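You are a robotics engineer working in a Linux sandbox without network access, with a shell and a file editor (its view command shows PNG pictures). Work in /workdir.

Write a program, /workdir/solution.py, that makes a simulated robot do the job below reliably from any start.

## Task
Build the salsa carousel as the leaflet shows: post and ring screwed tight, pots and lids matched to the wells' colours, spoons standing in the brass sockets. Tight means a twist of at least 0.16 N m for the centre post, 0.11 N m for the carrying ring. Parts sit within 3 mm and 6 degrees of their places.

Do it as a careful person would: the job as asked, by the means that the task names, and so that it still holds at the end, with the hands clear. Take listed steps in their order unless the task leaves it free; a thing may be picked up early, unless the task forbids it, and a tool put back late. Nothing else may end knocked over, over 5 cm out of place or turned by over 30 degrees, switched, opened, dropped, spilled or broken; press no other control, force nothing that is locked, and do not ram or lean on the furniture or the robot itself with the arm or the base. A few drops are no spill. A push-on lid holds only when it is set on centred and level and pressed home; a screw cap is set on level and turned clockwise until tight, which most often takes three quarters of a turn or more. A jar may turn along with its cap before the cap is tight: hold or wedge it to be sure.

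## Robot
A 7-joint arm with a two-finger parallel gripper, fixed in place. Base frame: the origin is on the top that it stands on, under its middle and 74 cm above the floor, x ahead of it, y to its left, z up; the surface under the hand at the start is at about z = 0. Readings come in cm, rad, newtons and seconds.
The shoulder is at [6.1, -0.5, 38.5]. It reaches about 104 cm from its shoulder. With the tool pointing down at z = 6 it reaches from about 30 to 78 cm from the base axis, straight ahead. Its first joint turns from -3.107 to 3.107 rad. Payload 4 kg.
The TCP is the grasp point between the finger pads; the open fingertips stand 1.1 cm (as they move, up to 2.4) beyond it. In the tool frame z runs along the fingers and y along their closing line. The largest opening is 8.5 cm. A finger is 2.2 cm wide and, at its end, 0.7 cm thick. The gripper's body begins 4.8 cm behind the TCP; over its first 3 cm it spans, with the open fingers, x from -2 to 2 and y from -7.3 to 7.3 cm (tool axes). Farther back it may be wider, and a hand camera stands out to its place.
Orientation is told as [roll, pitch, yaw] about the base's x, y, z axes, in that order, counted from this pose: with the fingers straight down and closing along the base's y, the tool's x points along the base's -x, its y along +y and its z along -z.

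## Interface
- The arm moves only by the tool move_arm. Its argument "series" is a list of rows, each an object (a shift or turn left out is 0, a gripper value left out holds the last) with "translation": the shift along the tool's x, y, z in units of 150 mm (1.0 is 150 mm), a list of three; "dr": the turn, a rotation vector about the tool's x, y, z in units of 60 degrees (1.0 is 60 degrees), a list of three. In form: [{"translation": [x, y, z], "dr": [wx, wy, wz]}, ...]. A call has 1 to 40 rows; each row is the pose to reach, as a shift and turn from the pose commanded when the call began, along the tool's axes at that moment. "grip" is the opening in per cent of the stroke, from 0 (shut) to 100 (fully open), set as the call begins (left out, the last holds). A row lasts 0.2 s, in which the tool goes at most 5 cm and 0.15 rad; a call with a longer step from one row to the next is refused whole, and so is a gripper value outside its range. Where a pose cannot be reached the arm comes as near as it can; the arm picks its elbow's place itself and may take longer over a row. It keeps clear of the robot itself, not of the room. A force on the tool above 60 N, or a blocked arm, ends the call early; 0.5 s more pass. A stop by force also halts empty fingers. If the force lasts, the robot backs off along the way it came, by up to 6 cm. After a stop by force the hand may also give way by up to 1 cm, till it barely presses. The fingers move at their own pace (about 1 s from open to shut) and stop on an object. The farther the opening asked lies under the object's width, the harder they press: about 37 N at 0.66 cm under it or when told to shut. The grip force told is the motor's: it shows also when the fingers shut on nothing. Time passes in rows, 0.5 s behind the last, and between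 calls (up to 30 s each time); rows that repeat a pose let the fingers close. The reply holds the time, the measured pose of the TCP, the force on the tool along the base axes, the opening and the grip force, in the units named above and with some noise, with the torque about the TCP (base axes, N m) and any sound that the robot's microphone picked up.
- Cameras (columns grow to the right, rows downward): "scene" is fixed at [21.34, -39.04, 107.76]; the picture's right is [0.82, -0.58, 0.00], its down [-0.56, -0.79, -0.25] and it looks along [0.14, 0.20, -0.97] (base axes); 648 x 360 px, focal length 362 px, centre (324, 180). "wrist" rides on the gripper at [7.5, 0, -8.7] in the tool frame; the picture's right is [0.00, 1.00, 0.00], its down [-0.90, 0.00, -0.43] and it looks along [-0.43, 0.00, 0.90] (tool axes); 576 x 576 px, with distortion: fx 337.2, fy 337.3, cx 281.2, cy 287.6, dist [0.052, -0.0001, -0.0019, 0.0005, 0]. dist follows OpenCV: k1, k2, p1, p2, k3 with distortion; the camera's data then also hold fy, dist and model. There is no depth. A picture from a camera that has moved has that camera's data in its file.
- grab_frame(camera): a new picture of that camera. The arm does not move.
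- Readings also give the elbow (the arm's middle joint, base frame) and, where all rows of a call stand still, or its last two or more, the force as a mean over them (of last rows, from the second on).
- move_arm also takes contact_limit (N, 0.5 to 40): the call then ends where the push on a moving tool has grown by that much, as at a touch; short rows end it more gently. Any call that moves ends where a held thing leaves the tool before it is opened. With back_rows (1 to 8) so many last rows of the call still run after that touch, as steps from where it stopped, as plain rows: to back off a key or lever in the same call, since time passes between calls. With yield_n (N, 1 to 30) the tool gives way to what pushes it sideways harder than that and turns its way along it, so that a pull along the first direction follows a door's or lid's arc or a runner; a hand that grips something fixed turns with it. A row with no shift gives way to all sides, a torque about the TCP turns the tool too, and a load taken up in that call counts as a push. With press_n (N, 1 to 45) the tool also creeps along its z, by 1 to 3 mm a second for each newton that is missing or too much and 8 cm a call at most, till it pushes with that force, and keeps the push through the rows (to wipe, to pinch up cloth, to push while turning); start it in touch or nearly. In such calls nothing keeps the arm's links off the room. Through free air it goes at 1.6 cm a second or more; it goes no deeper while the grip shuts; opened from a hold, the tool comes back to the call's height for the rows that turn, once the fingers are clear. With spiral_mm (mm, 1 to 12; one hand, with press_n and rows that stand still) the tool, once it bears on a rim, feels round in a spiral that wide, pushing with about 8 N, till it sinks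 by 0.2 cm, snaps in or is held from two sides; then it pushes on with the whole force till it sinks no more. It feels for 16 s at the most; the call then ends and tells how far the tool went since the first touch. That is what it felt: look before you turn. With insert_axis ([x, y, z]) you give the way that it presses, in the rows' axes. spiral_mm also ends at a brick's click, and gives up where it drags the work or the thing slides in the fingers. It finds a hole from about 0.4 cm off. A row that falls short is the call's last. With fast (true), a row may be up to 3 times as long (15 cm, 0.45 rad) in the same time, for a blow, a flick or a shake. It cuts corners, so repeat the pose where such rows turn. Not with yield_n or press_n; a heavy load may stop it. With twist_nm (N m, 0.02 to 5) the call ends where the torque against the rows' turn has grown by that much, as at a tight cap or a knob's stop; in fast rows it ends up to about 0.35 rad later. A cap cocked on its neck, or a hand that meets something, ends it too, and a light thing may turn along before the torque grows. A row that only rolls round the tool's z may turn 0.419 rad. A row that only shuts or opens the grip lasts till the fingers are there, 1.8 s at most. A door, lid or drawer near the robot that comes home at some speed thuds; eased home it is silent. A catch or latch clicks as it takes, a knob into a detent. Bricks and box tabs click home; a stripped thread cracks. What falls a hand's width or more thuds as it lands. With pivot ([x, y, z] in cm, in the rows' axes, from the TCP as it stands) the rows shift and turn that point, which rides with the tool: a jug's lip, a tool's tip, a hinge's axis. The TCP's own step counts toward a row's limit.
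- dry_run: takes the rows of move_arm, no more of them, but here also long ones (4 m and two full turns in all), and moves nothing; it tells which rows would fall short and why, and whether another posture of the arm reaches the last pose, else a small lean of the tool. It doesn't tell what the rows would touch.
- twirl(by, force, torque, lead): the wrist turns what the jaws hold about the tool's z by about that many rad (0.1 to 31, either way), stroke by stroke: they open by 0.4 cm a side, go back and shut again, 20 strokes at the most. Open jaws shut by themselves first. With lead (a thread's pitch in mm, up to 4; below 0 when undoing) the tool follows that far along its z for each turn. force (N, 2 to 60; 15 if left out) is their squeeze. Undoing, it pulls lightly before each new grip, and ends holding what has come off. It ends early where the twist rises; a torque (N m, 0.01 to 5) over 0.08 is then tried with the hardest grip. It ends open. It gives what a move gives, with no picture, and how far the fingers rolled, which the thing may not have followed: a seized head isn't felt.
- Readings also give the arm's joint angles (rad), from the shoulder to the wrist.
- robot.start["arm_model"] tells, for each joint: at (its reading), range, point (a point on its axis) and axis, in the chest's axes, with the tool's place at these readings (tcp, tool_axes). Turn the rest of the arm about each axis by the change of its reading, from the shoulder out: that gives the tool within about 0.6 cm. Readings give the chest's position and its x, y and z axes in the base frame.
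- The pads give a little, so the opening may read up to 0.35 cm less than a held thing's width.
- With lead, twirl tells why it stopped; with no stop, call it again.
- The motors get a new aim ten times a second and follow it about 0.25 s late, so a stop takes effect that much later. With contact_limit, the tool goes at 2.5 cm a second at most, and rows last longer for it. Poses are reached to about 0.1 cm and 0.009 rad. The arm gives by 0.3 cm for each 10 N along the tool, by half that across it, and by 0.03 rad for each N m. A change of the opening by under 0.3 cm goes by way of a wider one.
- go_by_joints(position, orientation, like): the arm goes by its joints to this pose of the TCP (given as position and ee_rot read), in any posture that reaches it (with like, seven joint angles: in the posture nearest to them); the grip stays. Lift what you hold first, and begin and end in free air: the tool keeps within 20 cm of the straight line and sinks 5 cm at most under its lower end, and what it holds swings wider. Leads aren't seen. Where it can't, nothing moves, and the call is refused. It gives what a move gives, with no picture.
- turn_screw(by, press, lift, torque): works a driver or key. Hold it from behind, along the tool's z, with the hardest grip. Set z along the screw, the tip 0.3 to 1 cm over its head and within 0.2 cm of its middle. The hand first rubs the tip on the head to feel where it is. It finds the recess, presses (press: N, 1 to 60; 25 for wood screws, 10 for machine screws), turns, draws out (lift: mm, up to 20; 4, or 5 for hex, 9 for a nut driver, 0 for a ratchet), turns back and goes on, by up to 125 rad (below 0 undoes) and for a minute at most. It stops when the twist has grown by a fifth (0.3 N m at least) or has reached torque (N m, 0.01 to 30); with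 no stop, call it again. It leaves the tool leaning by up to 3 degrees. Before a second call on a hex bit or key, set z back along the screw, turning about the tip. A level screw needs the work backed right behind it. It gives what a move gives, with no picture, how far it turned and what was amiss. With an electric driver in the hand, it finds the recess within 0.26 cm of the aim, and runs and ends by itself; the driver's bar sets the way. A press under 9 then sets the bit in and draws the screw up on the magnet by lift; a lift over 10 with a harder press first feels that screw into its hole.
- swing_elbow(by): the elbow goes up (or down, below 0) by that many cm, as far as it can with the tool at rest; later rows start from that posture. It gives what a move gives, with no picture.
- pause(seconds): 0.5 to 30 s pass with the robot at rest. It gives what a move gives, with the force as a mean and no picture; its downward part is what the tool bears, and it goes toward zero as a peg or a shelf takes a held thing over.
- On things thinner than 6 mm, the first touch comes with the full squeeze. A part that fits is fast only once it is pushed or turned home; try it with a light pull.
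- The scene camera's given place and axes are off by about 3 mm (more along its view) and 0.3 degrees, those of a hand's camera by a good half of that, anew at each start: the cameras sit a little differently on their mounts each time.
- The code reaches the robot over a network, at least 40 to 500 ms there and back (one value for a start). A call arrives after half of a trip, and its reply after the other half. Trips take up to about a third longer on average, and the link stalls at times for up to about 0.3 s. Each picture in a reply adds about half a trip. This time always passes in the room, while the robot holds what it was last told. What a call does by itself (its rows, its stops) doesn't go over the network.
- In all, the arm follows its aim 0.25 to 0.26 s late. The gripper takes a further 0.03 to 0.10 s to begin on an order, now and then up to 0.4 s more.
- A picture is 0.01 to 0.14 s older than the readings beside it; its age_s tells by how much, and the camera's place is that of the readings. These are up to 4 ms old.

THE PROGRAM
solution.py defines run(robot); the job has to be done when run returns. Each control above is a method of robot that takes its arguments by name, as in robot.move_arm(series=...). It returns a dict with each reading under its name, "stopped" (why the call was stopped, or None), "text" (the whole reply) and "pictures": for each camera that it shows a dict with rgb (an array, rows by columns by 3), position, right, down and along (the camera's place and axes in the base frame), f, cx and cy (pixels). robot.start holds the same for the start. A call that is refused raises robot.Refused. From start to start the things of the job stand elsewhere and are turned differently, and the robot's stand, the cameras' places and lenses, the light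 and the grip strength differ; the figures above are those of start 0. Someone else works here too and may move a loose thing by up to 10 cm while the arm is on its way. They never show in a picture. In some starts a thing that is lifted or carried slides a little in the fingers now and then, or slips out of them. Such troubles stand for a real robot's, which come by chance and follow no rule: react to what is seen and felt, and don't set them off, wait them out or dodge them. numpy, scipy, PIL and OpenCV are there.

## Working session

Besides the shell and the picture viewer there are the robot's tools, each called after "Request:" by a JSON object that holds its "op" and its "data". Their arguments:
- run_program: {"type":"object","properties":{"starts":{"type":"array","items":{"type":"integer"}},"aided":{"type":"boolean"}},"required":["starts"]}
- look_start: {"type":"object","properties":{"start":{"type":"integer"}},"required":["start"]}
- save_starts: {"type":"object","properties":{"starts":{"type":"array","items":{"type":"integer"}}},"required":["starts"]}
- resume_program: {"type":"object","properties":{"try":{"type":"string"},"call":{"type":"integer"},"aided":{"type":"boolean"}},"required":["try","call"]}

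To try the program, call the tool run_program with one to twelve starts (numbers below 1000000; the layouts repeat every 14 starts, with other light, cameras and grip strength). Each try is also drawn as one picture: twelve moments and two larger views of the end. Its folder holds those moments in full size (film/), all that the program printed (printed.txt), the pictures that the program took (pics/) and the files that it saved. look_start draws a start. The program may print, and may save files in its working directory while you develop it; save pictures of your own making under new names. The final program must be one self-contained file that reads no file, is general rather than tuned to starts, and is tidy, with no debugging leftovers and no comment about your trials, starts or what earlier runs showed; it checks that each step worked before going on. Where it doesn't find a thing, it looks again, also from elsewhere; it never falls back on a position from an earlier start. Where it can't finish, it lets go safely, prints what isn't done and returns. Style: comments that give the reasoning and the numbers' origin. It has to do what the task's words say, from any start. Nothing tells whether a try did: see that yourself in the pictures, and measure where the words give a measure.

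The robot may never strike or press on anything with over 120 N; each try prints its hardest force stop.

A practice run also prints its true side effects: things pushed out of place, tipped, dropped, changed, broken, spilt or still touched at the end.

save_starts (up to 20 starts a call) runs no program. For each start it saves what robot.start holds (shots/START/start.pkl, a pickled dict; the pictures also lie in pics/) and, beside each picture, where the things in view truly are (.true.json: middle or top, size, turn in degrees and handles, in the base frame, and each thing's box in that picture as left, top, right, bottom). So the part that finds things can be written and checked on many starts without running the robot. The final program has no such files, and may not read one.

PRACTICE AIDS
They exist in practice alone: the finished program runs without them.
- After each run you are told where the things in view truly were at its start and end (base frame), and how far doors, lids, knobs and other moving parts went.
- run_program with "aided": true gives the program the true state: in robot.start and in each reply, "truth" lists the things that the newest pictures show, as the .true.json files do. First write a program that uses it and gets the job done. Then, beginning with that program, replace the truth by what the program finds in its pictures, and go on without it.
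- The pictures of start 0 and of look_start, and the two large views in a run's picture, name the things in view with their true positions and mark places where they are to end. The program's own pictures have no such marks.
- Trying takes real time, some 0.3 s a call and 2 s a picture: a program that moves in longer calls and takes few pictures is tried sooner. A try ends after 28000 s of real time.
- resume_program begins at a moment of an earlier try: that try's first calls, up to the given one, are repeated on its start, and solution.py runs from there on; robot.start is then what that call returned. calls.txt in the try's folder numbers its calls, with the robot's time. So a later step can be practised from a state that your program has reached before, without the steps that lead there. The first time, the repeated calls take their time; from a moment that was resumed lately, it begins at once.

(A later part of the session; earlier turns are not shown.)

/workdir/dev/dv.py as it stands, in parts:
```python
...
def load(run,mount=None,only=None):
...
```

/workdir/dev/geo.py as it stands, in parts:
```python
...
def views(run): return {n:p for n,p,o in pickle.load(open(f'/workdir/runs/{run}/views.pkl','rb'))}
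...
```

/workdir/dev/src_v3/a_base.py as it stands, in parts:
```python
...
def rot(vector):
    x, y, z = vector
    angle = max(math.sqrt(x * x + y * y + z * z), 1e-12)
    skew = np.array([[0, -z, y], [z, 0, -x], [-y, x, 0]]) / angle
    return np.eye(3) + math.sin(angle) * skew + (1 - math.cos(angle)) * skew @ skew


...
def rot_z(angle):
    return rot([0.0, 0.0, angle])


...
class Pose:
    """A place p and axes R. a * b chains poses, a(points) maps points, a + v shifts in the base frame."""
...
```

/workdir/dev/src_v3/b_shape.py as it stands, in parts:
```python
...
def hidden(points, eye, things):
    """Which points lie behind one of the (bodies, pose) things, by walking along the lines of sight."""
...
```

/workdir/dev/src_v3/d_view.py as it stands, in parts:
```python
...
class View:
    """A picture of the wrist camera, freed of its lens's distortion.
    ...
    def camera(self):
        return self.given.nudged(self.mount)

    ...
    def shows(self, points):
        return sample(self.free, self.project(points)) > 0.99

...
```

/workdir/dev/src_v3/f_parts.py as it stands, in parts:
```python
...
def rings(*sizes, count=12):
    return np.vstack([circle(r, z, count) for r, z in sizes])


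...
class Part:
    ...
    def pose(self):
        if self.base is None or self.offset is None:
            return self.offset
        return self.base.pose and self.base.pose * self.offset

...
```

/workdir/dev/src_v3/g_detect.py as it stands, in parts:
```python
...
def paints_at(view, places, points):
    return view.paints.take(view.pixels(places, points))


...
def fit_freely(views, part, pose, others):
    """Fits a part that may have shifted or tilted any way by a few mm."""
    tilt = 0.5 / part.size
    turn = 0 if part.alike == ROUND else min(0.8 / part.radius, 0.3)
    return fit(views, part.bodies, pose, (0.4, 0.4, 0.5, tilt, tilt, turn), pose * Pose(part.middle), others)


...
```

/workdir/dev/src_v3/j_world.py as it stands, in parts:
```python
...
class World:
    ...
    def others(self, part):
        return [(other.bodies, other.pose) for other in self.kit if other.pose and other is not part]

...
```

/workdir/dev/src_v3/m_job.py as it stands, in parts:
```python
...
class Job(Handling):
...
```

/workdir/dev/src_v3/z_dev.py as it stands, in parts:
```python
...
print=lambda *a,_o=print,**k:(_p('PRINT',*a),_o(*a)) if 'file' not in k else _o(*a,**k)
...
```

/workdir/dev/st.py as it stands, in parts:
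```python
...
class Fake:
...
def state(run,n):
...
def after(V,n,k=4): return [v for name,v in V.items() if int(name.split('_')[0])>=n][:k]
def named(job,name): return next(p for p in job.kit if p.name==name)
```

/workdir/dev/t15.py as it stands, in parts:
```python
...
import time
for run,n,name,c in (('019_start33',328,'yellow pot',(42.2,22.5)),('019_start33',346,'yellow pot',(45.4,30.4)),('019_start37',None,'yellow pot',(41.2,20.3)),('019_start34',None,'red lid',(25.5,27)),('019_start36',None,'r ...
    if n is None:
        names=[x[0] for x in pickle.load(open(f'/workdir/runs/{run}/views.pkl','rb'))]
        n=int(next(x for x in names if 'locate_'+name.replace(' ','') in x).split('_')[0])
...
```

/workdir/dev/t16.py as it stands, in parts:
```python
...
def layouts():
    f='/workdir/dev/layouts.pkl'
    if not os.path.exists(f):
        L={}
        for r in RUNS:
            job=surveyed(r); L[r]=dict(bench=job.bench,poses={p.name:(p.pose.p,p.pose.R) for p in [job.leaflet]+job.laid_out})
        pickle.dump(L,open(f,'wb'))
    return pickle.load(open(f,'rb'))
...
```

Request:
{"op": "run_program", "data": {"starts": [42,43,44,46,47,48,50,51,52,53,54,41], "aided": true}}

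```text
start 42: the program ran to its end; ended at 764 s after 453 calls; force stops 0; side effects: none; picture: runs/020_start42/film.png
truly, at the start (base frame, cm): carousel foot middle [36.0, -5.9, 3.9], turned -35.0 degrees; bearing ring middle [42.1, 13.6, 0.5], turned 63.0 degrees; turntable middle [24.0, 18.0, 1.9], turned -42.0 degrees; salsa pot middle [39.2, -31.3, 2.6], turned 49.0 degrees; pot lid middle [56.7, -33.5, 1.7], turned 63.0 degrees; salsa spoon middle [61.5, -8.2, 6.0], turned -19.0 degrees; salsa pot middle [49.7, -40.5, 2.6], turned 15.0 degrees; pot lid middle [51.9, -12.6, 1.7], turned 27.0 degrees; salsa spoon middle [67.1, -10.2, 6.0], turned -19.0 degrees; salsa pot middle [46.3, -21.2, 2.6], turned 41.0 degrees; pot lid middle [59.9, -18.5, 1.7], turned 50.0 degrees; salsa spoon middle [72.8, -12.1, 6.0], turned -19.0 degrees; centre post middle [45.9, 6.9, 4.8], turned 49.0 degrees; carrying ring middle [52.4, 1.5, 2.7], turned -74.0 degrees
truly, at the end (base frame, cm): turntable middle [36.0, -6.0, 4.7], turned -123.0 degrees; salsa pot middle [39.2, -31.3, 2.6], turned 49.0 degrees; pot lid middle [56.7, -33.5, 1.7], turned 63.0 degrees; salsa spoon middle [61.5, -8.2, 6.0], turned -19.0 degrees; salsa pot middle [49.7, -40.5, 2.6], turned 15.0 degrees; pot lid middle [51.9, -12.6, 1.7], turned 27.0 degrees; salsa spoon middle [67.1, -10.2, 6.0], turned -19.0 degrees; salsa pot middle [46.3, -21.2, 2.6], turned 41.0 degrees; pot lid middle [59.9, -18.5, 1.7], turned 50.0 degrees; salsa spoon middle [72.8, -12.1, 6.0], turned -19.0 degrees; centre post middle [36.0, -5.9, 11.3], turned 137.0 degrees; carrying ring middle [36.0, -5.9, 17.7], turned 97.0 degrees; salsa carousel leaflet middle [55.4, 22.5, 13.3], turned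 -45.0 degrees
plan A
centre post: it slipped out of the fingers
carrying ring: it slipped out of the fingers
loosen carrying ring [-0.16,-0.19,-0.17,-0.16,-0.15,-0.13,-0.14,-0.09,-0.08,-0.1,-0.06,-0.04]
done 
calls 453 pics 54 real 1360 cpu 150

start 43: the program ran to its end; ended at 1028 s after 538 calls; force stops 0; side effects: none; picture: runs/020_start43/film.png
truly, at the start (base frame, cm): carousel foot middle [29.5, 24.9, 3.9], turned -1.0 degrees; bearing ring middle [20.2, 39.5, 0.5], turned 80.0 degrees; turntable middle [4.2, 32.6, 1.9], turned 6.0 degrees; salsa pot middle [55.6, 18.6, 2.6], turned 74.0 degrees; pot lid middle [64.8, 29.2, 1.7], turned 92.0 degrees; salsa spoon middle [45.1, 36.8, 6.0], turned 3.0 degrees; salsa pot middle [66.1, 16.0, 2.6], turned 88.0 degrees; pot lid middle [44.6, 29.1, 1.7], turned 98.0 degrees; salsa spoon middle [51.1, 37.1, 6.0], turned 3.0 degrees; salsa pot middle [44.6, 19.0, 2.6], turned 53.0 degrees; pot lid middle [56.3, 28.4, 1.7], turned 80.0 degrees; salsa spoon middle [57.0, 37.5, 6.0], turned 3.0 degrees; centre post middle [30.1, 41.4, 4.8], turned 66.0 degrees; carrying ring middle [38.1, 42.4, 2.7], turned 5.0 degrees; salsa carousel leaflet middle [32.5, 55.6, 13.3], turned 2.0 degrees; spoon block middle [51.1, 37.1, 1.5], turned 3.0 degrees
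truly, at the end (base frame, cm): turntable middle [29.5, 24.8, 4.7], turned -32.0 degrees; salsa pot middle [55.6, 18.6, 2.6], turned 74.0 degrees; pot lid middle [64.8, 29.2, 1.7], turned 92.0 degrees; salsa spoon middle [45.1, 36.8, 6.0], turned 3.0 degrees; salsa pot middle [66.1, 16.0, 2.6], turned 88.0 degrees; pot lid middle [44.7, 29.1, 1.7], turned 99.0 degrees; salsa spoon middle [51.1, 37.1, 6.0], turned 3.0 degrees; salsa pot middle [44.6, 19.0, 2.6], turned 53.0 degrees; pot lid middle [56.3, 28.4, 1.7], turned 80.0 degrees; salsa spoon middle [57.0, 37.5, 6.0], turned 3.0 degrees; centre post middle [29.5, 24.9, 11.3], turned -98.0 degrees; carrying ring middle [29.5, 24.9, 17.7], turned -23.0 degrees; salsa carousel leaflet middle [32.5, 55.6, 13.3], turned 2.0 degrees; spoon block middle [51.1, 37.1, 1.5], turned 3.0 degrees
plan A
centre post: it slipped out of the fingers
carrying ring: it slipped out of the fingers
loosen carrying ring [-0.16,-0.15,-0.17,-0.15,-0.13,-0.12,-0.11,-0.1,-0.08,-0.08,-0.05,-0.03]
done 
calls 538 pics 74 real 1839 cpu 323

start 44: the program ran to its end; ended at 1611 s after 816 calls; force stops 0; side effects: none; picture: runs/020_start44/film.png
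truly, at the start (base frame, cm): carousel foot middle [31.6, 23.9, 3.9], turned -6.0 degrees; bearing ring middle [19.7, 40.9, 0.5], turned 88.0 degrees; turntable middle [4.3, 30.2, 1.9], turned -8.0 degrees; salsa pot middle [49.9, 9.3, 2.6], turned 93.0 degrees; pot lid middle [68.7, 28.6, 1.7], turned 118.0 degrees; salsa spoon middle [47.7, 37.8, 6.0], turned 8.0 degrees; salsa pot middle [61.5, 10.4, 2.6], turned 69.0 degrees; pot lid middle [45.9, 28.0, 1.7], turned 93.0 degrees; salsa spoon middle [53.6, 38.6, 6.0], turned 8.0 degrees; salsa pot middle [35.1, 7.3, 2.6], turned 117.0 degrees; pot lid middle [46.3, 19.3, 1.7], turned 81.0 degrees; salsa spoon middle [59.6, 39.5, 6.0], turned 8.0 degrees; centre post middle [28.6, 39.4, 4.8], turned 117.0 degrees; carrying ring middle [40.9, 39.9, 2.7], turned 1.0 degrees; salsa carousel leaflet middle [34.6, 55.5, 13.3], turned 1.0 degrees; spoon block middle [53.6, 38.6, 1.5], turned 8.0 degrees
truly, at the end (base frame, cm): turntable middle [31.6, 24.0, 4.7], turned -45.0 degrees; salsa pot middle [25.6, 25.6, 6.2], turned -117.0 degrees; pot lid middle [25.6, 25.6, 9.9], turned 13.0 degrees; salsa spoon middle [29.7, 31.1, 9.6], turned -164.0 degrees; salsa pot middle [33.2, 18.1, 6.2], turned 170.0 degrees; pot lid middle [33.3, 18.2, 9.9], turned 5.0 degrees; salsa spoon middle [26.4, 18.7, 9.6], turned -46.0 degrees; salsa pot middle [35.9, 28.3, 6.2], turned -149.0 degrees; pot lid middle [35.9, 28.4, 9.9], turned 96.0 degrees; salsa spoon middle [38.7, 22.1, 9.6], turned 74.0 degrees; centre post middle [31.6, 24.0, 11.3], turned -144.0 degrees; carrying ring middle [31.6, 24.0, 17.7], turned -23.0 degrees; salsa carousel leaflet middle [34.6, 55.5, 13.3], turned 1.0 degrees; spoon block middle [53.7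, 38.7, 1.5], turned 8.0 degrees
plan B
yellow pot: it slipped out of the fingers
yellow pot: it slipped out of the fingers
green pot: it slipped out of the fingers
green pot: the green pot is not to be seen
green lid: it slipped out of the fingers
done []
calls 816 pics 166 real 3045 cpu 578

start 46: the program ran to its end; ended at 756 s after 418 calls; force stops 0; side effects: none; picture: runs/020_start46/film.png
truly, at the start (base frame, cm): carousel foot middle [30.2, 26.6, 3.9], turned 17.0 degrees; bearing ring middle [19.1, 41.1, 0.5], turned 83.0 degrees; turntable middle [4.9, 27.8, 1.9], turned 2.0 degrees; salsa pot middle [55.5, 18.3, 2.6], turned 61.0 degrees; pot lid middle [65.5, 35.0, 1.7], turned 70.0 degrees; salsa spoon middle [45.8, 38.1, 6.0], turned 8.0 degrees; salsa pot middle [65.4, 21.0, 2.6], turned 95.0 degrees; pot lid middle [46.0, 27.9, 1.7], turned 83.0 degrees; salsa spoon middle [51.8, 39.0, 6.0], turned 8.0 degrees; salsa pot middle [45.6, 19.2, 2.6], turned 76.0 degrees; pot lid middle [54.3, 30.7, 1.7], turned 87.0 degrees; salsa spoon middle [57.7, 39.9, 6.0], turned 8.0 degrees; centre post middle [29.6, 41.6, 4.8], turned 97.0 degrees; carrying ring middle [37.0, 40.7, 2.7], turned -7.0 degrees; salsa carousel leaflet middle [28.8, 56.3, 13.3], turned 2.0 degrees; spoon block middle [51.8, 39.0, 1.5], turned 8.0 degrees
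truly, at the end (base frame, cm): turntable middle [30.2, 26.6, 4.7], turned -45.0 degrees; salsa pot middle [55.5, 18.3, 2.6], turned 61.0 degrees; pot lid middle [65.5, 35.0, 1.7], turned 70.0 degrees; salsa spoon middle [45.8, 38.1, 6.0], turned 8.0 degrees; salsa pot middle [65.4, 21.0, 2.6], turned 95.0 degrees; pot lid middle [46.0, 27.9, 1.7], turned 83.0 degrees; salsa spoon middle [51.8, 39.0, 6.0], turned 8.0 degrees; salsa pot middle [45.6, 19.2, 2.6], turned 76.0 degrees; pot lid middle [54.3, 30.7, 1.7], turned 87.0 degrees; salsa spoon middle [57.7, 39.9, 6.0], turned 8.0 degrees; centre post middle [30.2, 26.6, 11.3], turned -158.0 degrees; carrying ring middle [30.2, 26.6, 17.7], turned 160.0 degrees; salsa carousel leaflet middle [28.8, 56.3, 13.3], turned 2.0 degrees; spoon block middle [51.8, 39.0, 1.5], turned 8.0 degrees
plan A
centre post: it slipped out of the fingers
carrying ring: it slipped out of the fingers
loosen carrying ring [-0.14,-0.16,-0.16,-0.14,-0.15,-0.12,-0.12,-0.1,-0.1,-0.06,-0.05,-0.06]
done 
calls 418 pics 46 real 1344 cpu 143

start 47: the program ran to its end; ended at 1011 s after 561 calls; force stops 0; side effects: none; picture: runs/020_start47/film.png
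truly, at the start (base frame, cm): carousel foot middle [29.0, 24.6, 3.9], turned 3.0 degrees; turntable middle [4.2, 29.6, 1.9], turned 7.0 degrees; salsa pot middle [50.8, 6.9, 2.6], turned 99.0 degrees; pot lid middle [68.9, 29.4, 1.7], turned 79.0 degrees; salsa spoon middle [52.2, 38.0, 6.0], turned 17.0 degrees; salsa pot middle [54.4, 20.5, 2.6], turned 104.0 degrees; pot lid middle [42.6, 23.2, 1.7], turned 88.0 degrees; salsa spoon middle [58.0, 39.7, 6.0], turned 17.0 degrees; salsa pot middle [36.7, 10.0, 2.6], turned 80.0 degrees; pot lid middle [52.1, 29.6, 1.7], turned 109.0 degrees; salsa spoon middle [63.7, 41.4, 6.0], turned 17.0 degrees; centre post middle [26.2, 38.2, 4.8], turned 59.0 degrees; carrying ring middle [45.8, 37.8, 2.7], turned -21.0 degrees; spoon block middle [58.0, 39.7, 1.5], turned 17.0 degrees; salsa carousel leaflet middle [23.7, 55.7, 13.3], turned 0.0 degrees
truly, at the end (base frame, cm): turntable middle [29.1, 24.6, 4.7], turned -45.0 degrees; salsa pot middle [50.8, 6.9, 2.6], turned 99.0 degrees; pot lid middle [68.9, 29.4, 1.7], turned 79.0 degrees; salsa spoon middle [52.2, 38.0, 6.0], turned 17.0 degrees; salsa pot middle [54.4, 20.5, 2.6], turned 104.0 degrees; pot lid middle [42.6, 23.2, 1.7], turned 88.0 degrees; salsa spoon middle [58.0, 39.7, 6.0], turned 17.0 degrees; salsa pot middle [36.7, 10.0, 2.6], turned 80.0 degrees; pot lid middle [52.1, 29.6, 1.7], turned 109.0 degrees; salsa spoon middle [63.7, 41.4, 6.0], turned 17.0 degrees; centre post middle [29.0, 24.6, 11.3], turned -99.0 degrees; carrying ring middle [29.0, 24.6, 17.7], turned 160.0 degrees; salsa carousel leaflet middle [23.7, 55.7, 13.3], turned 0.0 degrees
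plan A
centre post: it slipped out of the fingers
carrying ring: it slipped out of the fingers
loosen carrying ring [-0.18,-0.16,-0.17,-0.14,-0.14,-0.13,-0.11,-0.1,-0.1,-0.08,-0.07,-0.06]
done 
calls 561 pics 71 real 1806 cpu 293

start 48: the program ran to its end; ended at 889 s after 405 calls; force stops 0; side effects: none; picture: runs/020_start48/film.png
truly, at the start (base frame, cm): carousel foot middle [30.5, 23.5, 3.9], turned 3.0 degrees; bearing ring middle [19.6, 37.5, 0.5], turned 112.0 degrees; turntable middle [3.0, 28.2, 1.9], turned 0.0 degrees; salsa pot middle [55.2, 14.0, 2.6], turned 65.0 degrees; pot lid middle [68.4, 31.5, 1.7], turned 88.0 degrees; salsa spoon middle [48.3, 38.0, 6.0], turned 10.0 degrees; salsa pot middle [65.5, 20.5, 2.6], turned 74.0 degrees; pot lid middle [45.8, 22.1, 1.7], turned 93.0 degrees; salsa spoon middle [54.2, 39.0, 6.0], turned 10.0 degrees; salsa pot middle [33.5, 9.4, 2.6], turned 105.0 degrees; pot lid middle [55.4, 27.5, 1.7], turned 90.0 degrees; salsa spoon middle [60.2, 40.1, 6.0], turned 10.0 degrees; centre post middle [18.2, 26.9, 4.8], turned 85.0 degrees; carrying ring middle [39.3, 36.2, 2.7], turned -27.0 degrees
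truly, at the end (base frame, cm): turntable middle [30.6, 23.4, 4.7], turned -45.0 degrees; salsa pot middle [55.2, 14.0, 2.6], turned 65.0 degrees; pot lid middle [68.4, 31.5, 1.7], turned 88.0 degrees; salsa spoon middle [48.3, 38.0, 6.0], turned 10.0 degrees; salsa pot middle [65.5, 20.5, 2.6], turned 74.0 degrees; pot lid middle [45.8, 22.1, 1.7], turned 93.0 degrees; salsa spoon middle [54.2, 39.0, 6.0], turned 10.0 degrees; salsa pot middle [38.3, 9.1, 2.6], turned 68.0 degrees; pot lid middle [55.4, 27.5, 1.7], turned 90.0 degrees; salsa spoon middle [60.2, 40.1, 6.0], turned 10.0 degrees; centre post middle [30.6, 23.5, 11.3], turned -177.0 degrees; carrying ring middle [30.6, 23.5, 17.7], turned -22.0 degrees; salsa carousel leaflet middle [39.7, 55.3, 13.3], turned -1.0 degrees; spoon block middle [54.2, 39.0, 1.5], turned 10.0 degrees
plan B
yellow pot: it slipped out of the fingers
yellow pot: the yellow pot is not to be seen
yellow pot: the yellow pot is not to be seen
giving up on the yellow pot
calls 405 pics 79 real 2558 cpu 626

start 50: the program ran to its end; ended at 937 s after 500 calls; force stops 0; side effects: none; picture: runs/020_start50/film.png
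truly, at the start (base frame, cm): carousel foot middle [29.4, 23.8, 3.9], turned 3.0 degrees; bearing ring middle [19.0, 38.6, 0.5], turned 103.0 degrees; turntable middle [2.3, 32.0, 1.9], turned 5.0 degrees; salsa pot middle [54.2, 14.5, 2.6], turned 107.0 degrees; pot lid middle [64.0, 37.9, 1.7], turned 103.0 degrees; salsa spoon middle [40.9, 36.9, 6.0], turned 6.0 degrees; salsa pot middle [64.0, 17.9, 2.6], turned 103.0 degrees; pot lid middle [45.9, 27.0, 1.7], turned 99.0 degrees; salsa spoon middle [46.9, 37.6, 6.0], turned 6.0 degrees; salsa pot middle [41.9, 8.8, 2.6], turned 110.0 degrees; pot lid middle [58.9, 27.8, 1.7], turned 104.0 degrees; salsa spoon middle [52.8, 38.3, 6.0], turned 6.0 degrees; centre post middle [27.8, 41.8, 4.8], turned 92.0 degrees; carrying ring middle [33.2, 37.6, 2.7], turned -2.0 degrees
truly, at the end (base frame, cm): turntable middle [29.5, 23.7, 4.7], turned -46.0 degrees; salsa pot middle [54.2, 14.5, 2.6], turned 107.0 degrees; pot lid middle [64.0, 37.9, 1.7], turned 103.0 degrees; salsa spoon middle [40.9, 36.9, 6.0], turned 6.0 degrees; salsa pot middle [64.0, 17.9, 2.6], turned 103.0 degrees; pot lid middle [45.9, 27.0, 1.7], turned 99.0 degrees; salsa spoon middle [46.9, 37.6, 6.0], turned 6.0 degrees; salsa pot middle [41.9, 8.8, 2.6], turned 110.0 degrees; pot lid middle [58.9, 27.8, 1.7], turned 104.0 degrees; salsa spoon middle [52.8, 38.3, 6.0], turned 6.0 degrees; centre post middle [29.5, 23.8, 11.3], turned -146.0 degrees; carrying ring middle [29.5, 23.8, 17.7], turned -23.0 degrees; spoon block middle [46.9, 37.6, 1.5], turned 6.0 degrees; salsa carousel leaflet middle [29.4, 55.8, 13.3], turned 1.0 degrees
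plan A
centre post: it slipped out of the fingers
carrying ring: it slipped out of the fingers
carrying ring: the fingers met something
loosen carrying ring [-0.16,-0.15,-0.14,-0.13,-0.14,-0.11,-0.08,-0.08,-0.06,-0.05,-0.03,-0.02]
done 
calls 500 pics 66 real 1647 cpu 249

start 51: the program ran to its end; ended at 909 s after 418 calls; force stops 0; side effects: none; picture: runs/020_start51/film.png
truly, at the start (base frame, cm): carousel foot middle [29.5, 24.7, 3.9], turned -6.0 degrees; bearing ring middle [21.5, 38.8, 0.5], turned 99.0 degrees; turntable middle [4.9, 33.0, 1.9], turned 5.0 degrees; salsa pot middle [53.1, 21.4, 2.6], turned 82.0 degrees; pot lid middle [66.9, 27.9, 1.7], turned 62.0 degrees; salsa spoon middle [50.8, 39.0, 6.0], turned 6.0 degrees; salsa pot middle [62.8, 11.6, 2.6], turned 123.0 degrees; pot lid middle [44.8, 22.3, 1.7], turned 99.0 degrees; salsa spoon middle [56.8, 39.6, 6.0], turned 6.0 degrees; salsa pot middle [34.2, 8.5, 2.6], turned 79.0 degrees; pot lid middle [49.1, 31.0, 1.7], turned 84.0 degrees; salsa spoon middle [62.7, 40.3, 6.0], turned 6.0 degrees; centre post middle [33.5, 42.9, 4.8], turned 99.0 degrees; carrying ring middle [42.1, 39.1, 2.7], turned -35.0 degrees; spoon block middle [56.8, 39.6, 1.5], turned 6.0 degrees; salsa carousel leaflet middle [32.5, 56.1, 13.3], turned -1.0 degrees
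truly, at the end (base frame, cm): turntable middle [29.5, 24.7, 4.7], turned -45.0 degrees; salsa pot middle [53.1, 21.4, 2.6], turned 82.0 degrees; pot lid middle [66.9, 27.9, 1.7], turned 62.0 degrees; salsa spoon middle [50.8, 39.0, 6.0], turned 6.0 degrees; salsa pot middle [62.8, 11.6, 2.6], turned 123.0 degrees; pot lid middle [44.8, 22.3, 1.7], turned 99.0 degrees; salsa spoon middle [56.8, 39.6, 6.0], turned 6.0 degrees; salsa pot middle [36.1, 13.4, 2.6], turned 70.0 degrees; pot lid middle [49.1, 31.0, 1.7], turned 84.0 degrees; salsa spoon middle [62.7, 40.3, 6.0], turned 6.0 degrees; centre post middle [29.5, 24.7, 11.3], turned -118.0 degrees; carrying ring middle [29.5, 24.7, 17.7], turned -23.0 degrees; salsa carousel leaflet middle [32.5, 56.1, 13.3], turned -1.0 degrees; spoon block middle [56.8, 39.6, 1.5], turned 6.0 degrees
plan B
yellow pot: it slipped out of the fingers
yellow pot: the yellow pot is not to be seen
yellow pot: the yellow pot is not to be seen
giving up on the yellow pot
calls 418 pics 79 real 2538 cpu 624

start 52: the program ran to its end; ended at 1025 s after 582 calls; force stops 0; side effects: none; picture: runs/020_start52/film.png
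truly, at the start (base frame, cm): carousel foot middle [32.1, 27.4, 3.9], turned -3.0 degrees; bearing ring middle [20.3, 41.6, 0.5], turned 90.0 degrees; turntable middle [2.6, 31.2, 1.9], turned -18.0 degrees; salsa pot middle [46.7, 8.5, 2.6], turned 100.0 degrees; pot lid middle [68.1, 33.4, 1.7], turned 123.0 degrees; salsa spoon middle [47.6, 40.2, 6.0], turned 9.0 degrees; salsa pot middle [58.5, 18.1, 2.6], turned 82.0 degrees; pot lid middle [45.3, 31.8, 1.7], turned 84.0 degrees; salsa spoon middle [53.5, 41.2, 6.0], turned 9.0 degrees; salsa pot middle [49.6, 20.8, 2.6], turned 74.0 degrees; pot lid middle [54.5, 32.2, 1.7], turned 91.0 degrees; salsa spoon middle [59.4, 42.1, 6.0], turned 9.0 degrees; centre post middle [18.4, 34.0, 4.8], turned 77.0 degrees; carrying ring middle [39.3, 39.9, 2.7], turned -5.0 degrees; salsa carousel leaflet middle [31.0, 55.7, 13.3], turned 1.0 degrees; taco shell middle [-17.0, 39.5, 3.1], turned 0.0 degrees
truly, at the end (base frame, cm): turntable middle [32.1, 27.3, 4.7], turned -47.0 degrees; salsa pot middle [26.2, 29.1, 6.2], turned -112.0 degrees; pot lid middle [26.2, 29.1, 9.9], turned 16.0 degrees; salsa spoon middle [30.4, 34.6, 9.6], turned -166.0 degrees; salsa pot middle [33.4, 21.3, 6.2], turned -10.0 degrees; pot lid middle [33.5, 21.3, 9.9], turned 23.0 degrees; salsa spoon middle [26.7, 22.2, 9.6], turned -45.0 degrees; salsa pot middle [36.5, 31.5, 6.2], turned 103.0 degrees; pot lid middle [36.4, 31.4, 9.9], turned 104.0 degrees; salsa spoon middle [39.1, 25.1, 9.6], turned 73.0 degrees; centre post middle [32.1, 27.3, 11.3], turned 159.0 degrees; carrying ring middle [32.1, 27.3, 17.7], turned -25.0 degrees; salsa carousel leaflet middle [31.0, 55.7, 13.3], turned 1.0 degrees; spoon block middle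 [53.5, 41.2, 1.5], turned 9.0 degrees
plan C
spoon 2: it slipped out of the fingers
spoon 3: it slipped out of the fingers
done []
calls 582 pics 96 real 1831 cpu 246

start 53: the program ran to its end; ended at 1229 s after 633 calls; force stops 0; side effects: none; picture: runs/020_start53/film.png
truly, at the start (base frame, cm): carousel foot middle [29.2, 25.2, 3.9], turned 20.0 degrees; bearing ring middle [19.9, 41.5, 0.5], turned 90.0 degrees; turntable middle [4.1, 33.2, 1.9], turned 6.0 degrees; salsa pot middle [54.9, 15.6, 2.6], turned 70.0 degrees; pot lid middle [68.4, 31.4, 1.7], turned 87.0 degrees; salsa spoon middle [52.8, 38.9, 6.0], turned 9.0 degrees; salsa pot middle [63.6, 17.1, 2.6], turned 95.0 degrees; pot lid middle [45.7, 29.5, 1.7], turned 89.0 degrees; salsa spoon middle [58.7, 39.8, 6.0], turned 9.0 degrees; salsa pot middle [45.2, 19.5, 2.6], turned 92.0 degrees; pot lid middle [58.4, 31.5, 1.7], turned 103.0 degrees; salsa spoon middle [64.6, 40.8, 6.0], turned 9.0 degrees; centre post middle [29.9, 40.2, 4.8], turned 56.0 degrees; carrying ring middle [43.7, 37.8, 2.7], turned 15.0 degrees; salsa carousel leaflet middle [29.0, 55.6, 13.3], turned -1.0 degrees; spoon block middle [58.7, 39.8, 1.5], turned 9.0 degrees
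truly, at the end (base frame, cm): carousel foot middle [29.1, 25.3, 3.9], turned 20.0 degrees; turntable middle [29.1, 25.3, 4.7], turned -45.0 degrees; salsa pot middle [23.1, 26.9, 6.2], turned -143.0 degrees; pot lid middle [23.1, 26.9, 9.9], turned -17.0 degrees; salsa spoon middle [27.2, 32.4, 9.6], turned -165.0 degrees; salsa pot middle [30.7, 19.4, 6.2], turned 5.0 degrees; pot lid middle [30.8, 19.3, 9.9], turned 0.0 degrees; salsa spoon middle [23.9, 20.1, 9.6], turned -45.0 degrees; salsa pot middle [33.4, 29.6, 6.2], turned 107.0 degrees; pot lid middle [33.5, 29.7, 9.9], turned -167.0 degrees; salsa spoon middle [36.2, 23.3, 9.6], turned 75.0 degrees; centre post middle [29.1, 25.3, 11.3], turned 152.0 degrees; carrying ring middle [29.1, 25.3, 17.7], turned -24.0 degrees; salsa carousel leaflet middle [29.0, 55.6, 13.3], turned -1.0 degrees
plan C
carrying ring: it slipped out of the fingers
carrying ring: it slipped out of the fingers
spoon 1: it slipped out of the fingers
spoon 3: it slipped out of the fingers
done []
calls 633 pics 114 real 2269 cpu 391

start 54: the program ran to its end; ended at 1408 s after 602 calls; force stops 0; side effects: none; picture: runs/020_start54/film.png
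truly, at the start (base frame, cm): carousel foot middle [29.7, 26.2, 3.9], turned -25.0 degrees; bearing ring middle [20.7, 41.8, 0.5], turned 90.0 degrees; turntable middle [5.8, 32.2, 1.9], turned 0.0 degrees; salsa pot middle [53.0, 16.0, 2.6], turned 77.0 degrees; pot lid middle [63.1, 21.2, 1.7], turned 93.0 degrees; salsa spoon middle [49.9, 37.9, 6.0], turned 0.0 degrees; salsa pot middle [63.3, 8.4, 2.6], turned 108.0 degrees; pot lid middle [45.3, 31.1, 1.7], turned 88.0 degrees; salsa spoon middle [55.9, 37.9, 6.0], turned 0.0 degrees; salsa pot middle [35.1, 7.4, 2.6], turned 107.0 degrees; pot lid middle [53.4, 29.0, 1.7], turned 84.0 degrees; salsa spoon middle [61.9, 38.0, 6.0], turned 0.0 degrees; centre post middle [27.5, 40.8, 4.8], turned 88.0 degrees; carrying ring middle [35.5, 40.1, 2.7], turned -3.0 degrees
truly, at the end (base frame, cm): turntable middle [29.8, 26.2, 4.7], turned -29.0 degrees; salsa pot middle [23.6, 26.2, 6.2], turned -103.0 degrees; pot lid middle [23.6, 26.1, 9.9], turned -116.0 degrees; salsa spoon middle [51.3, 36.7, 7.3], turned 49.0 degrees; salsa pot middle [32.9, 20.9, 6.2], turned 19.0 degrees; pot lid middle [32.9, 21.0, 9.9], turned 89.0 degrees; salsa spoon middle [55.6, 37.7, 6.0], turned 1.0 degrees; salsa pot middle [32.7, 31.6, 6.2], turned 152.0 degrees; pot lid middle [32.7, 31.5, 9.9], turned 114.0 degrees; salsa spoon middle [61.6, 37.9, 6.0], turned 2.0 degrees; centre post middle [29.8, 26.2, 11.3], turned -172.0 degrees; carrying ring middle [29.8, 26.2, 17.7], turned 157.0 degrees; salsa carousel leaflet middle [30.9, 56.2, 13.3], turned 1.0 degrees; spoon block middle [55.6, 37.7, 1.5], turned 1.0 degrees
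plan C
spoon 1: it slipped out of the fingers
spoon 1: the spoon 1 is not where it was
spoon 1: there is no room for the hand
spoon 1: the spoon 1 is not to be seen
spoon 1: the spoon 1 is not to be seen
giving up on the spoon 1
calls 602 pics 127 real 5546 cpu 3321

start 41: the program ran to its end; ended at 2076 s after 898 calls; force stops 0; side effects: salsa spoon block tipped; picture: runs/020_start41/film.png
truly, at the start (base frame, cm): carousel foot middle [27.9, 27.9, 3.9], turned -5.0 degrees; bearing ring middle [21.0, 41.9, 0.5], turned 93.0 degrees; turntable middle [3.1, 29.3, 1.9], turned -6.0 degrees; salsa pot middle [46.6, 11.3, 2.6], turned 102.0 degrees; pot lid middle [68.1, 30.6, 1.7], turned 109.0 degrees; salsa spoon middle [48.7, 36.2, 6.0], turned 13.0 degrees; salsa pot middle [62.7, 20.6, 2.6], turned 125.0 degrees; pot lid middle [41.7, 26.0, 1.7], turned 91.0 degrees; salsa spoon middle [54.5, 37.6, 6.0], turned 13.0 degrees; salsa pot middle [37.7, 9.5, 2.6], turned 70.0 degrees; pot lid middle [52.4, 21.9, 1.7], turned 123.0 degrees; salsa spoon middle [60.4, 38.9, 6.0], turned 13.0 degrees; centre post middle [28.3, 42.0, 4.8], turned 89.0 degrees; carrying ring middle [33.8, 42.8, 2.7], turned -11.0 degrees; salsa carousel leaflet middle [24.5, 56.6, 13.3], turned 0.0 degrees; spoon block middle [54.5, 37.6, 1.5], turned 13.0 degrees
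truly, at the end (base frame, cm): turntable middle [27.8, 28.0, 4.7], turned -47.0 degrees; salsa pot middle [21.9, 29.8, 6.2], turned -109.0 degrees; pot lid middle [21.8, 29.9, 9.9], turned 2.0 degrees; salsa spoon middle [26.1, 35.2, 9.6], turned -166.0 degrees; salsa pot middle [29.2, 21.9, 6.2], turned 47.0 degrees; pot lid middle [29.2, 21.9, 9.9], turned 14.0 degrees; salsa spoon middle [22.5, 22.9, 9.6], turned -45.0 degrees; salsa pot middle [32.4, 32.3, 6.2], turned 113.0 degrees; pot lid middle [32.3, 32.3, 9.9], turned 137.0 degrees; salsa spoon middle [35.0, 25.8, 9.6], turned 73.0 degrees; centre post middle [27.9, 28.0, 11.3], turned -129.0 degrees; carrying ring middle [27.9, 28.0, 17.7], turned 172.0 degrees; salsa carousel leaflet middle [24.5, 56.6, 13.3], turned 0.0 degrees; spoon block middle [53.0, 38.1, 1.8], turned 0.0 degrees
plan C
spoon 2: it keeps changing its place
spoon 2: it slipped out of the fingers
spoon 2: the spoon 2 is not where it was
spoon 3: it slipped out of the fingers
spoon 3: the spoon block is not where it was
spoon 3: the spoon block is not to be seen
spoon 3: it does not go into its seat
done []
calls 898 pics 197 real 3652 cpu 686
```

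```bash
cd /workdir; for s in 48 51 44; do echo == $s; grep -v '^  c ' runs/020_start$s/log.txt | grep -n -E 'DROP|search|TRUTH|PRINT|LOCATE|PUT_DOWN' | cut -c1-200 | head -$([ $s = 44 ] && echo 50 || echo 12); done
```

```text
== 48
1:PRINT plan B
72:DROP yellow pot at [38.61,8.97,6.26] row 4 of 15 tilt 0.89
73:PRINT yellow pot: it slipped out of the fingers
75:LOCATE yellow pot
76:  search yellow pot  0.82/922 0.82/922 0.24/872 (28 fits) worth 0.33 at [34.97,28.0,5.76] tilt 6    
77:  search yellow pot  0.83/648 0.84/654 0.31/783 (27 fits) worth 0.42 at [35.43,27.84,5.44] tilt 10    
78:  search yellow pot  0.38/622 0.45/630 0.31/994 (28 fits) worth 0.38 at [36.17,28.24,3.82] tilt 151    
79:  search yellow pot  0.65/456 0.80/844 0.18/405 (27 fits) worth 0.37 at [35.41,27.89,6.53] tilt 5    
80:  search yellow pot  0.35/609 0.44/616 0.30/1000 (28 fits) worth 0.39 at [35.8,28.76,3.78] tilt 160    
82:  TRUTH yellow pot [([55.2, 14.0, 2.6], 0), ([65.5, 20.5, 2.6], 0), ([38.3, 9.1, 2.6], 0)]
83:PRINT yellow pot: the yellow pot is not to be seen
85:LOCATE yellow pot
== 51
1:PRINT plan B
72:DROP yellow pot at [35.62,14.33,6.43] row 2 of 18 tilt 0.91
73:PRINT yellow pot: it slipped out of the fingers
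75:LOCATE yellow pot
76:  search yellow pot  0.82/940 0.82/940 0.20/871 (28 fits) worth 0.26 at [33.81,29.18,5.86] tilt 2    
77:  search yellow pot  0.79/650 0.79/650 0.24/789 (27 fits) worth 0.36 at [34.41,28.91,5.7] tilt 5    
78:  search yellow pot  0.40/505 0.40/505 0.29/998 (28 fits) worth 0.36 at [34.92,29.16,7.61] tilt 167    
79:  search yellow pot  0.59/441 0.76/40 0.00/71 (27 fits) worth 0.45 at [34.06,29.44,6.52] tilt 179    
80:  search yellow pot  0.36/557 0.39/493 0.36/579 (28 fits) worth 0.36 at [33.87,29.69,6.38] tilt 173    
82:  TRUTH yellow pot [([53.1, 21.4, 2.6], 0), ([62.8, 11.6, 2.6], 0), ([36.1, 13.4, 2.6], 0)]
83:PRINT yellow pot: the yellow pot is not to be seen
85:LOCATE yellow pot
== 44
1:PRINT plan B
72:DROP yellow pot at [35.53,6.17,6.23] row 2 of 18 tilt 0.90
73:PRINT yellow pot: it slipped out of the fingers
75:LOCATE yellow pot
76:  search yellow pot  0.80/631 0.80/631 0.16/877 (28 fits) worth 0.80 at [32.18,5.43,2.99] tilt 71    
78:  TRUTH yellow pot [([49.9, 9.3, 2.6], 0), ([61.5, 10.4, 2.6], 0), ([32.2, 5.4, 3.0], 70)]
84:PUT_DOWN yellow pot
86:PRINT yellow pot: it slipped out of the fingers
88:LOCATE yellow pot
89:  search yellow pot  0.80/619 0.80/619 0.21/753 (28 fits) worth 0.80 at [30.5,4.97,2.95] tilt 73    
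91:  TRUTH yellow pot [([49.9, 9.3, 2.6], 0), ([61.5, 10.4, 2.6], 0), ([30.5, 4.9, 2.9], 72)]
97:PUT_DOWN yellow pot
100:LOCATE yellow pot
101:  search yellow pot  0.81/730 0.81/730 0.80/712 (28 fits) worth 0.81 at [38.92,5.12,2.95] tilt 72    
103:  TRUTH yellow pot [([49.9, 9.3, 2.6], 0), ([61.5, 10.4, 2.6], 0), ([38.9, 5.1, 2.9], 72)]
108:PUT_DOWN yellow pot
111:LOCATE yellow pot
112:  search yellow pot  0.79/945 0.80/954 0.79/950 (28 fits) worth 0.20 at [35.73,28.19,6.4] tilt 2    
113:  search yellow pot  0.91/673 0.91/663 0.91/663 (27 fits) worth 0.35 at [35.77,28.11,6.61] tilt 10    
114:  search yellow pot  0.45/557 0.90/243 0.90/244 (29 fits) worth 0.90 at [66.14,18.94,2.63] tilt 0    
116:  TRUTH yellow pot [([49.9, 9.3, 2.6], 0), ([61.5, 10.4, 2.6], 0), ([66.1, 19.0, 2.6], 0)]
144:DROP green pot at [55.58,16.67,4.79] row 4 of 15 tilt 0.89
145:PRINT green pot: it slipped out of the fingers
147:LOCATE green pot
148:  search green pot  0.73/665 0.92/159 0.11/883 (28 fits) worth 0.73 at [59.8,17.91,3.0] tilt 68    
150:  TRUTH green pot [([25.5, 25.5, 6.2], 0), ([59.7, 17.8, 3.0], 70), ([35.8, 28.3, 6.2], 0)]
156:PUT_DOWN green pot
159:LOCATE green pot
160:  search green pot  0.77/954 1.00/2 0.79/947 (28 fits) worth 0.22 at [69.26,18.22,4.03] tilt 147    
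161:  search green pot  0.81/663 0.91/201 0.80/657 (28 fits) worth 0.38 at [69.08,17.94,2.63] tilt 0    
162:  search green pot  0.77/948 1.00/2 0.76/948 (28 fits) worth 0.20 at [69.23,17.87,3.98] tilt 161    
163:  search green pot  0.63/566 0.90/301 0.80/669 (28 fits) worth 0.46 at [69.17,18.02,2.63] tilt 0    
164:  search green pot  0.75/949 1.00/2 0.76/947 (28 fits) worth 0.21 at [69.35,17.85,4.15] tilt 145    
166:  TRUTH green pot [([25.5, 25.5, 6.2], 0), ([69.1, 18.0, 2.6], 0), ([35.8, 28.3, 6.2], 0)]
167:PRINT green pot: the green pot is not to be seen
169:LOCATE green pot
170:  search green pot  0.78/949 0.78/949 0.77/948 (28 fits) worth 0.19 at [69.24,17.86,4.03] tilt 160    
171:  search green pot  0.80/660 0.92/169 0.81/687 (27 fits) worth 0.45 at [33.26,18.49,6.59] tilt 6    
172:  search green pot  0.51/454 0.91/762 0.83/71 (29 fits) worth 0.76 at [69.31,17.9,2.63] tilt 0    
174:  TRUTH green pot [([25.5, 25.5, 6.2], 0), ([69.1, 18.0, 2.6], 0), ([35.8, 28.3, 6.2], 0)]
214:DROP green lid at [43.92,28.96,4.99] row 1 of 15 tilt 0.99
215:PRINT green lid: it slipped out of the fingers
217:LOCATE green lid
218:  search green lid  0.86/340 0.90/61 0.87/340 (29 fits) worth 0.87 at [44.97,28.15,1.71] tilt 0    
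220:  TRUTH green lid [([25.6, 25.6, 9.9], 0), ([45.0, 28.1, 1.7], 0), ([35.8, 28.4, 9.9], 0)]
282:PRINT done []
284:PRINT calls 816 pics 166 real 3045 cpu 578
```

```bash
cd /workdir/dev; cat > /tmp/t7.py <<'E'
import sys; sys.path.insert(0,'/workdir/dev')
from st import *
cases=[]
for run,name in [('020_start48','yellow pot'),('020_start51','yellow pot'),('020_start44','yellow pot'),('020_start44','green pot'),('019_start33','yellow pot'),('019_start37','yellow pot'),('019_start34','red pot'),('019_start34','yellow pot'),('019_start36','red pot'),('019_start36','green pot')]:
    names=[x[0] for x in pickle.load(open(f'/workdir/runs/{run}/views.pkl','rb'))]
    n=int(next(x for x in names if 'locate_'+name.replace(' ','') in x).split('_')[0])
    job,V=state(run,n+7); vs=after(V,n)
    for pot in job.pots:
        t=[t for v in vs for t in v.truth if t['name']=='salsa pot' and np.linalg.norm(t['centre']-pot.pose(pot.middle))<1]
        if not t: continue
        known=job.others(pot); P=pot.pose
        if t[0]['tilt']>8:
            P=max((fit_freely(vs,pot,Pose(t[0]['centre'],rot_z(w)@rot([0,np.radians(t[0]['tilt']),0]))*Pose(-pot.middle),known) for w in np.arange(0,6.3,0.3)),key=lambda f:f.support).pose
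        else: P=fit_freely(vs,pot,P,known).pose
        cases.append((run[4:],pot.name,t[0]['tilt'],P.p,P.R,[(v.paints,v.free,v.lens,v.camera.p,v.camera.R) for v in vs],[(o.name,o.pose.p,o.pose.R) for o in job.kit if o is not pot]))
pickle.dump(cases,open('/tmp/cases.pkl','wb')); print(len(cases))
E
OMP_NUM_THREADS=1 python /tmp/t7.py
cat > /tmp/t8.py <<'E'
import sys; sys.path.insert(0,'/workdir/dev')
from st import *
job=Job(Fake())
def mkview(paints,free,lens,p,R):
    v=View.__new__(View); v.paints,v.free,v.lens,v.given,v.mount=paints,free,lens,Pose(p,R),np.zeros(6); return v
def share(views,part,pose,others,pts,shrink):
    hits=[0]; coat=pose(pts); inner=pose(pts*(shrink,shrink,1))
    for view in views:
        seen=inner[view.shows(coat)&~hidden(coat,view.camera.p,[(part.bodies,pose)]+others)]
        hits.extend(paints_at(view,seen,np.zeros((1,3)))[:,0]&part.coat[0]>0)
    return np.mean(hits)
A=rings((1.4, 0), (2.28, 0.4), (2.6, 1.3), (2.97, 2.3), (2.98, 2.9), (2.95, 4.7), count=24)
B=rings((1.4, 0), (2.28, 0.4), (2.6, 1.3), (2.97, 2.3), (2.98, 2.9), (2.95, 4.7),(2.82,5.26), count=24)
C=rings((1.4, 0), (2.2, 0.4), (2.45, 1.3), (2.85, 2.5),(2.85, 4.7),(2.82,5.26), count=24)
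for run,name,tilt,p,R,vs,oth in pickle.load(open('/tmp/cases.pkl','rb')):
    vs=[mkview(*v) for v in vs]; P=Pose(p,R); others=[(named(job,n).bodies,Pose(a,b)) for n,a,b in oth]
    print(run,name[:3],'%3d'%tilt,*[' | '+' '.join('%.2f'%share(vs,pot,P,others,pts,s) for pot in job.pots) for pts,s in ((A,1),(B,1),(B,0.96),(C,1))])
E
OMP_NUM_THREADS=1 python /tmp/t8.py
```

```text
30
start48 yel   0  | 0.23 0.00 0.00  | 0.43 0.00 0.00  | 0.47 0.00 0.00  | 0.69 0.00 0.00
start48 red   0  | 0.00 0.36 0.00  | 0.00 0.54 0.00  | 0.00 0.64 0.00  | 0.00 0.87 0.00
start48 gre   0  | 0.00 0.00 0.46  | 0.00 0.00 0.56  | 0.00 0.00 0.62  | 0.00 0.00 0.91
start51 yel   0  | 0.13 0.00 0.00  | 0.34 0.00 0.00  | 0.47 0.00 0.00  | 0.62 0.00 0.00
start51 red   0  | 0.00 0.60 0.00  | 0.00 0.69 0.00  | 0.00 0.68 0.00  | 0.00 0.93 0.00
start51 gre   0  | 0.00 0.00 0.40  | 0.00 0.00 0.47  | 0.00 0.00 0.46  | 0.00 0.00 0.60
start44 yel  70  | 0.78 0.00 0.00  | 0.78 0.00 0.00  | 0.88 0.00 0.00  | 0.85 0.00 0.00
start44 red   0  | 0.00 0.38 0.00  | 0.00 0.58 0.00  | 0.00 0.67 0.00  | 0.00 0.90 0.00
start44 gre   0  | 0.00 0.00 0.46  | 0.00 0.00 0.57  | 0.00 0.00 0.58  | 0.00 0.00 0.79
start44 yel   0  | 0.59 0.00 0.00  | 0.62 0.00 0.00  | 0.72 0.00 0.00  | 0.74 0.00 0.00
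start44 red   0  | 0.00 0.00 0.00  | 0.00 0.00 0.00  | 0.00 0.00 0.00  | 0.00 0.00 0.00
start44 gre  70  | 0.00 0.00 0.75  | 0.00 0.00 0.66  | 0.00 0.00 0.75  | 0.00 0.00 0.63
start33 yel   0  | 0.12 0.00 0.00  | 0.26 0.00 0.00  | 0.34 0.00 0.00  | 0.45 0.00 0.00
start33 red   0  | 0.00 0.35 0.00  | 0.00 0.50 0.00  | 0.00 0.61 0.00  | 0.00 0.72 0.00
start33 gre   0  | 0.00 0.00 0.32  | 0.00 0.00 0.48  | 0.00 0.00 0.56  | 0.00 0.00 0.83
start37 yel  90  | 0.75 0.00 0.00  | 0.75 0.00 0.00  | 0.82 0.00 0.00  | 0.79 0.00 0.00
start37 red   0  | 0.00 0.31 0.00  | 0.00 0.50 0.00  | 0.00 0.55 0.00  | 0.00 0.80 0.00
start37 gre   0  | 0.00 0.00 0.39  | 0.00 0.00 0.45  | 0.00 0.00 0.46  | 0.00 0.00 0.58
start34 yel   0  | 0.79 0.00 0.00  | 0.75 0.00 0.00  | 0.75 0.00 0.00  | 0.69 0.00 0.00
start34 red   0  | 0.00 0.25 0.00  | 0.00 0.50 0.00  | 0.00 0.58 0.00  | 0.00 0.89 0.00
start34 gre   0  | 0.00 0.00 0.28  | 0.00 0.00 0.49  | 0.00 0.00 0.50  | 0.00 0.00 0.93
start34 yel  11  | 0.72 0.00 0.00  | 0.74 0.00 0.00  | 0.70 0.00 0.00  | 0.75 0.00 0.00
start34 red   0  | 0.00 0.56 0.00  | 0.00 0.63 0.00  | 0.00 0.65 0.00  | 0.00 0.90 0.00
start34 gre   0  | 0.00 0.00 0.39  | 0.00 0.00 0.40  | 0.00 0.00 0.49  | 0.00 0.00 0.50
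start36 yel   0  | 0.69 0.00 0.00  | 0.73 0.00 0.00  | 0.70 0.00 0.00  | 0.79 0.00 0.00
start36 red   0  | 0.00 0.31 0.09  | 0.00 0.51 0.06  | 0.00 0.61 0.03  | 0.00 0.82 0.00
start36 gre   0  | 0.00 0.00 0.00  | 0.00 0.00 0.00  | 0.00 0.00 0.00  | 0.00 0.00 0.00
start36 yel   0  | 0.77 0.00 0.00  | 0.74 0.00 0.00  | 0.79 0.00 0.00  | 0.67 0.00 0.00
start36 red   0  | 0.00 0.85 0.00  | 0.00 0.85 0.00  | 0.00 0.77 0.00  | 0.00 0.50 0.00
start36 gre   0  | 0.00 0.00 0.26  | 0.00 0.00 0.57  | 0.00 0.00 0.58  | 0.00 0.00 0.98
```

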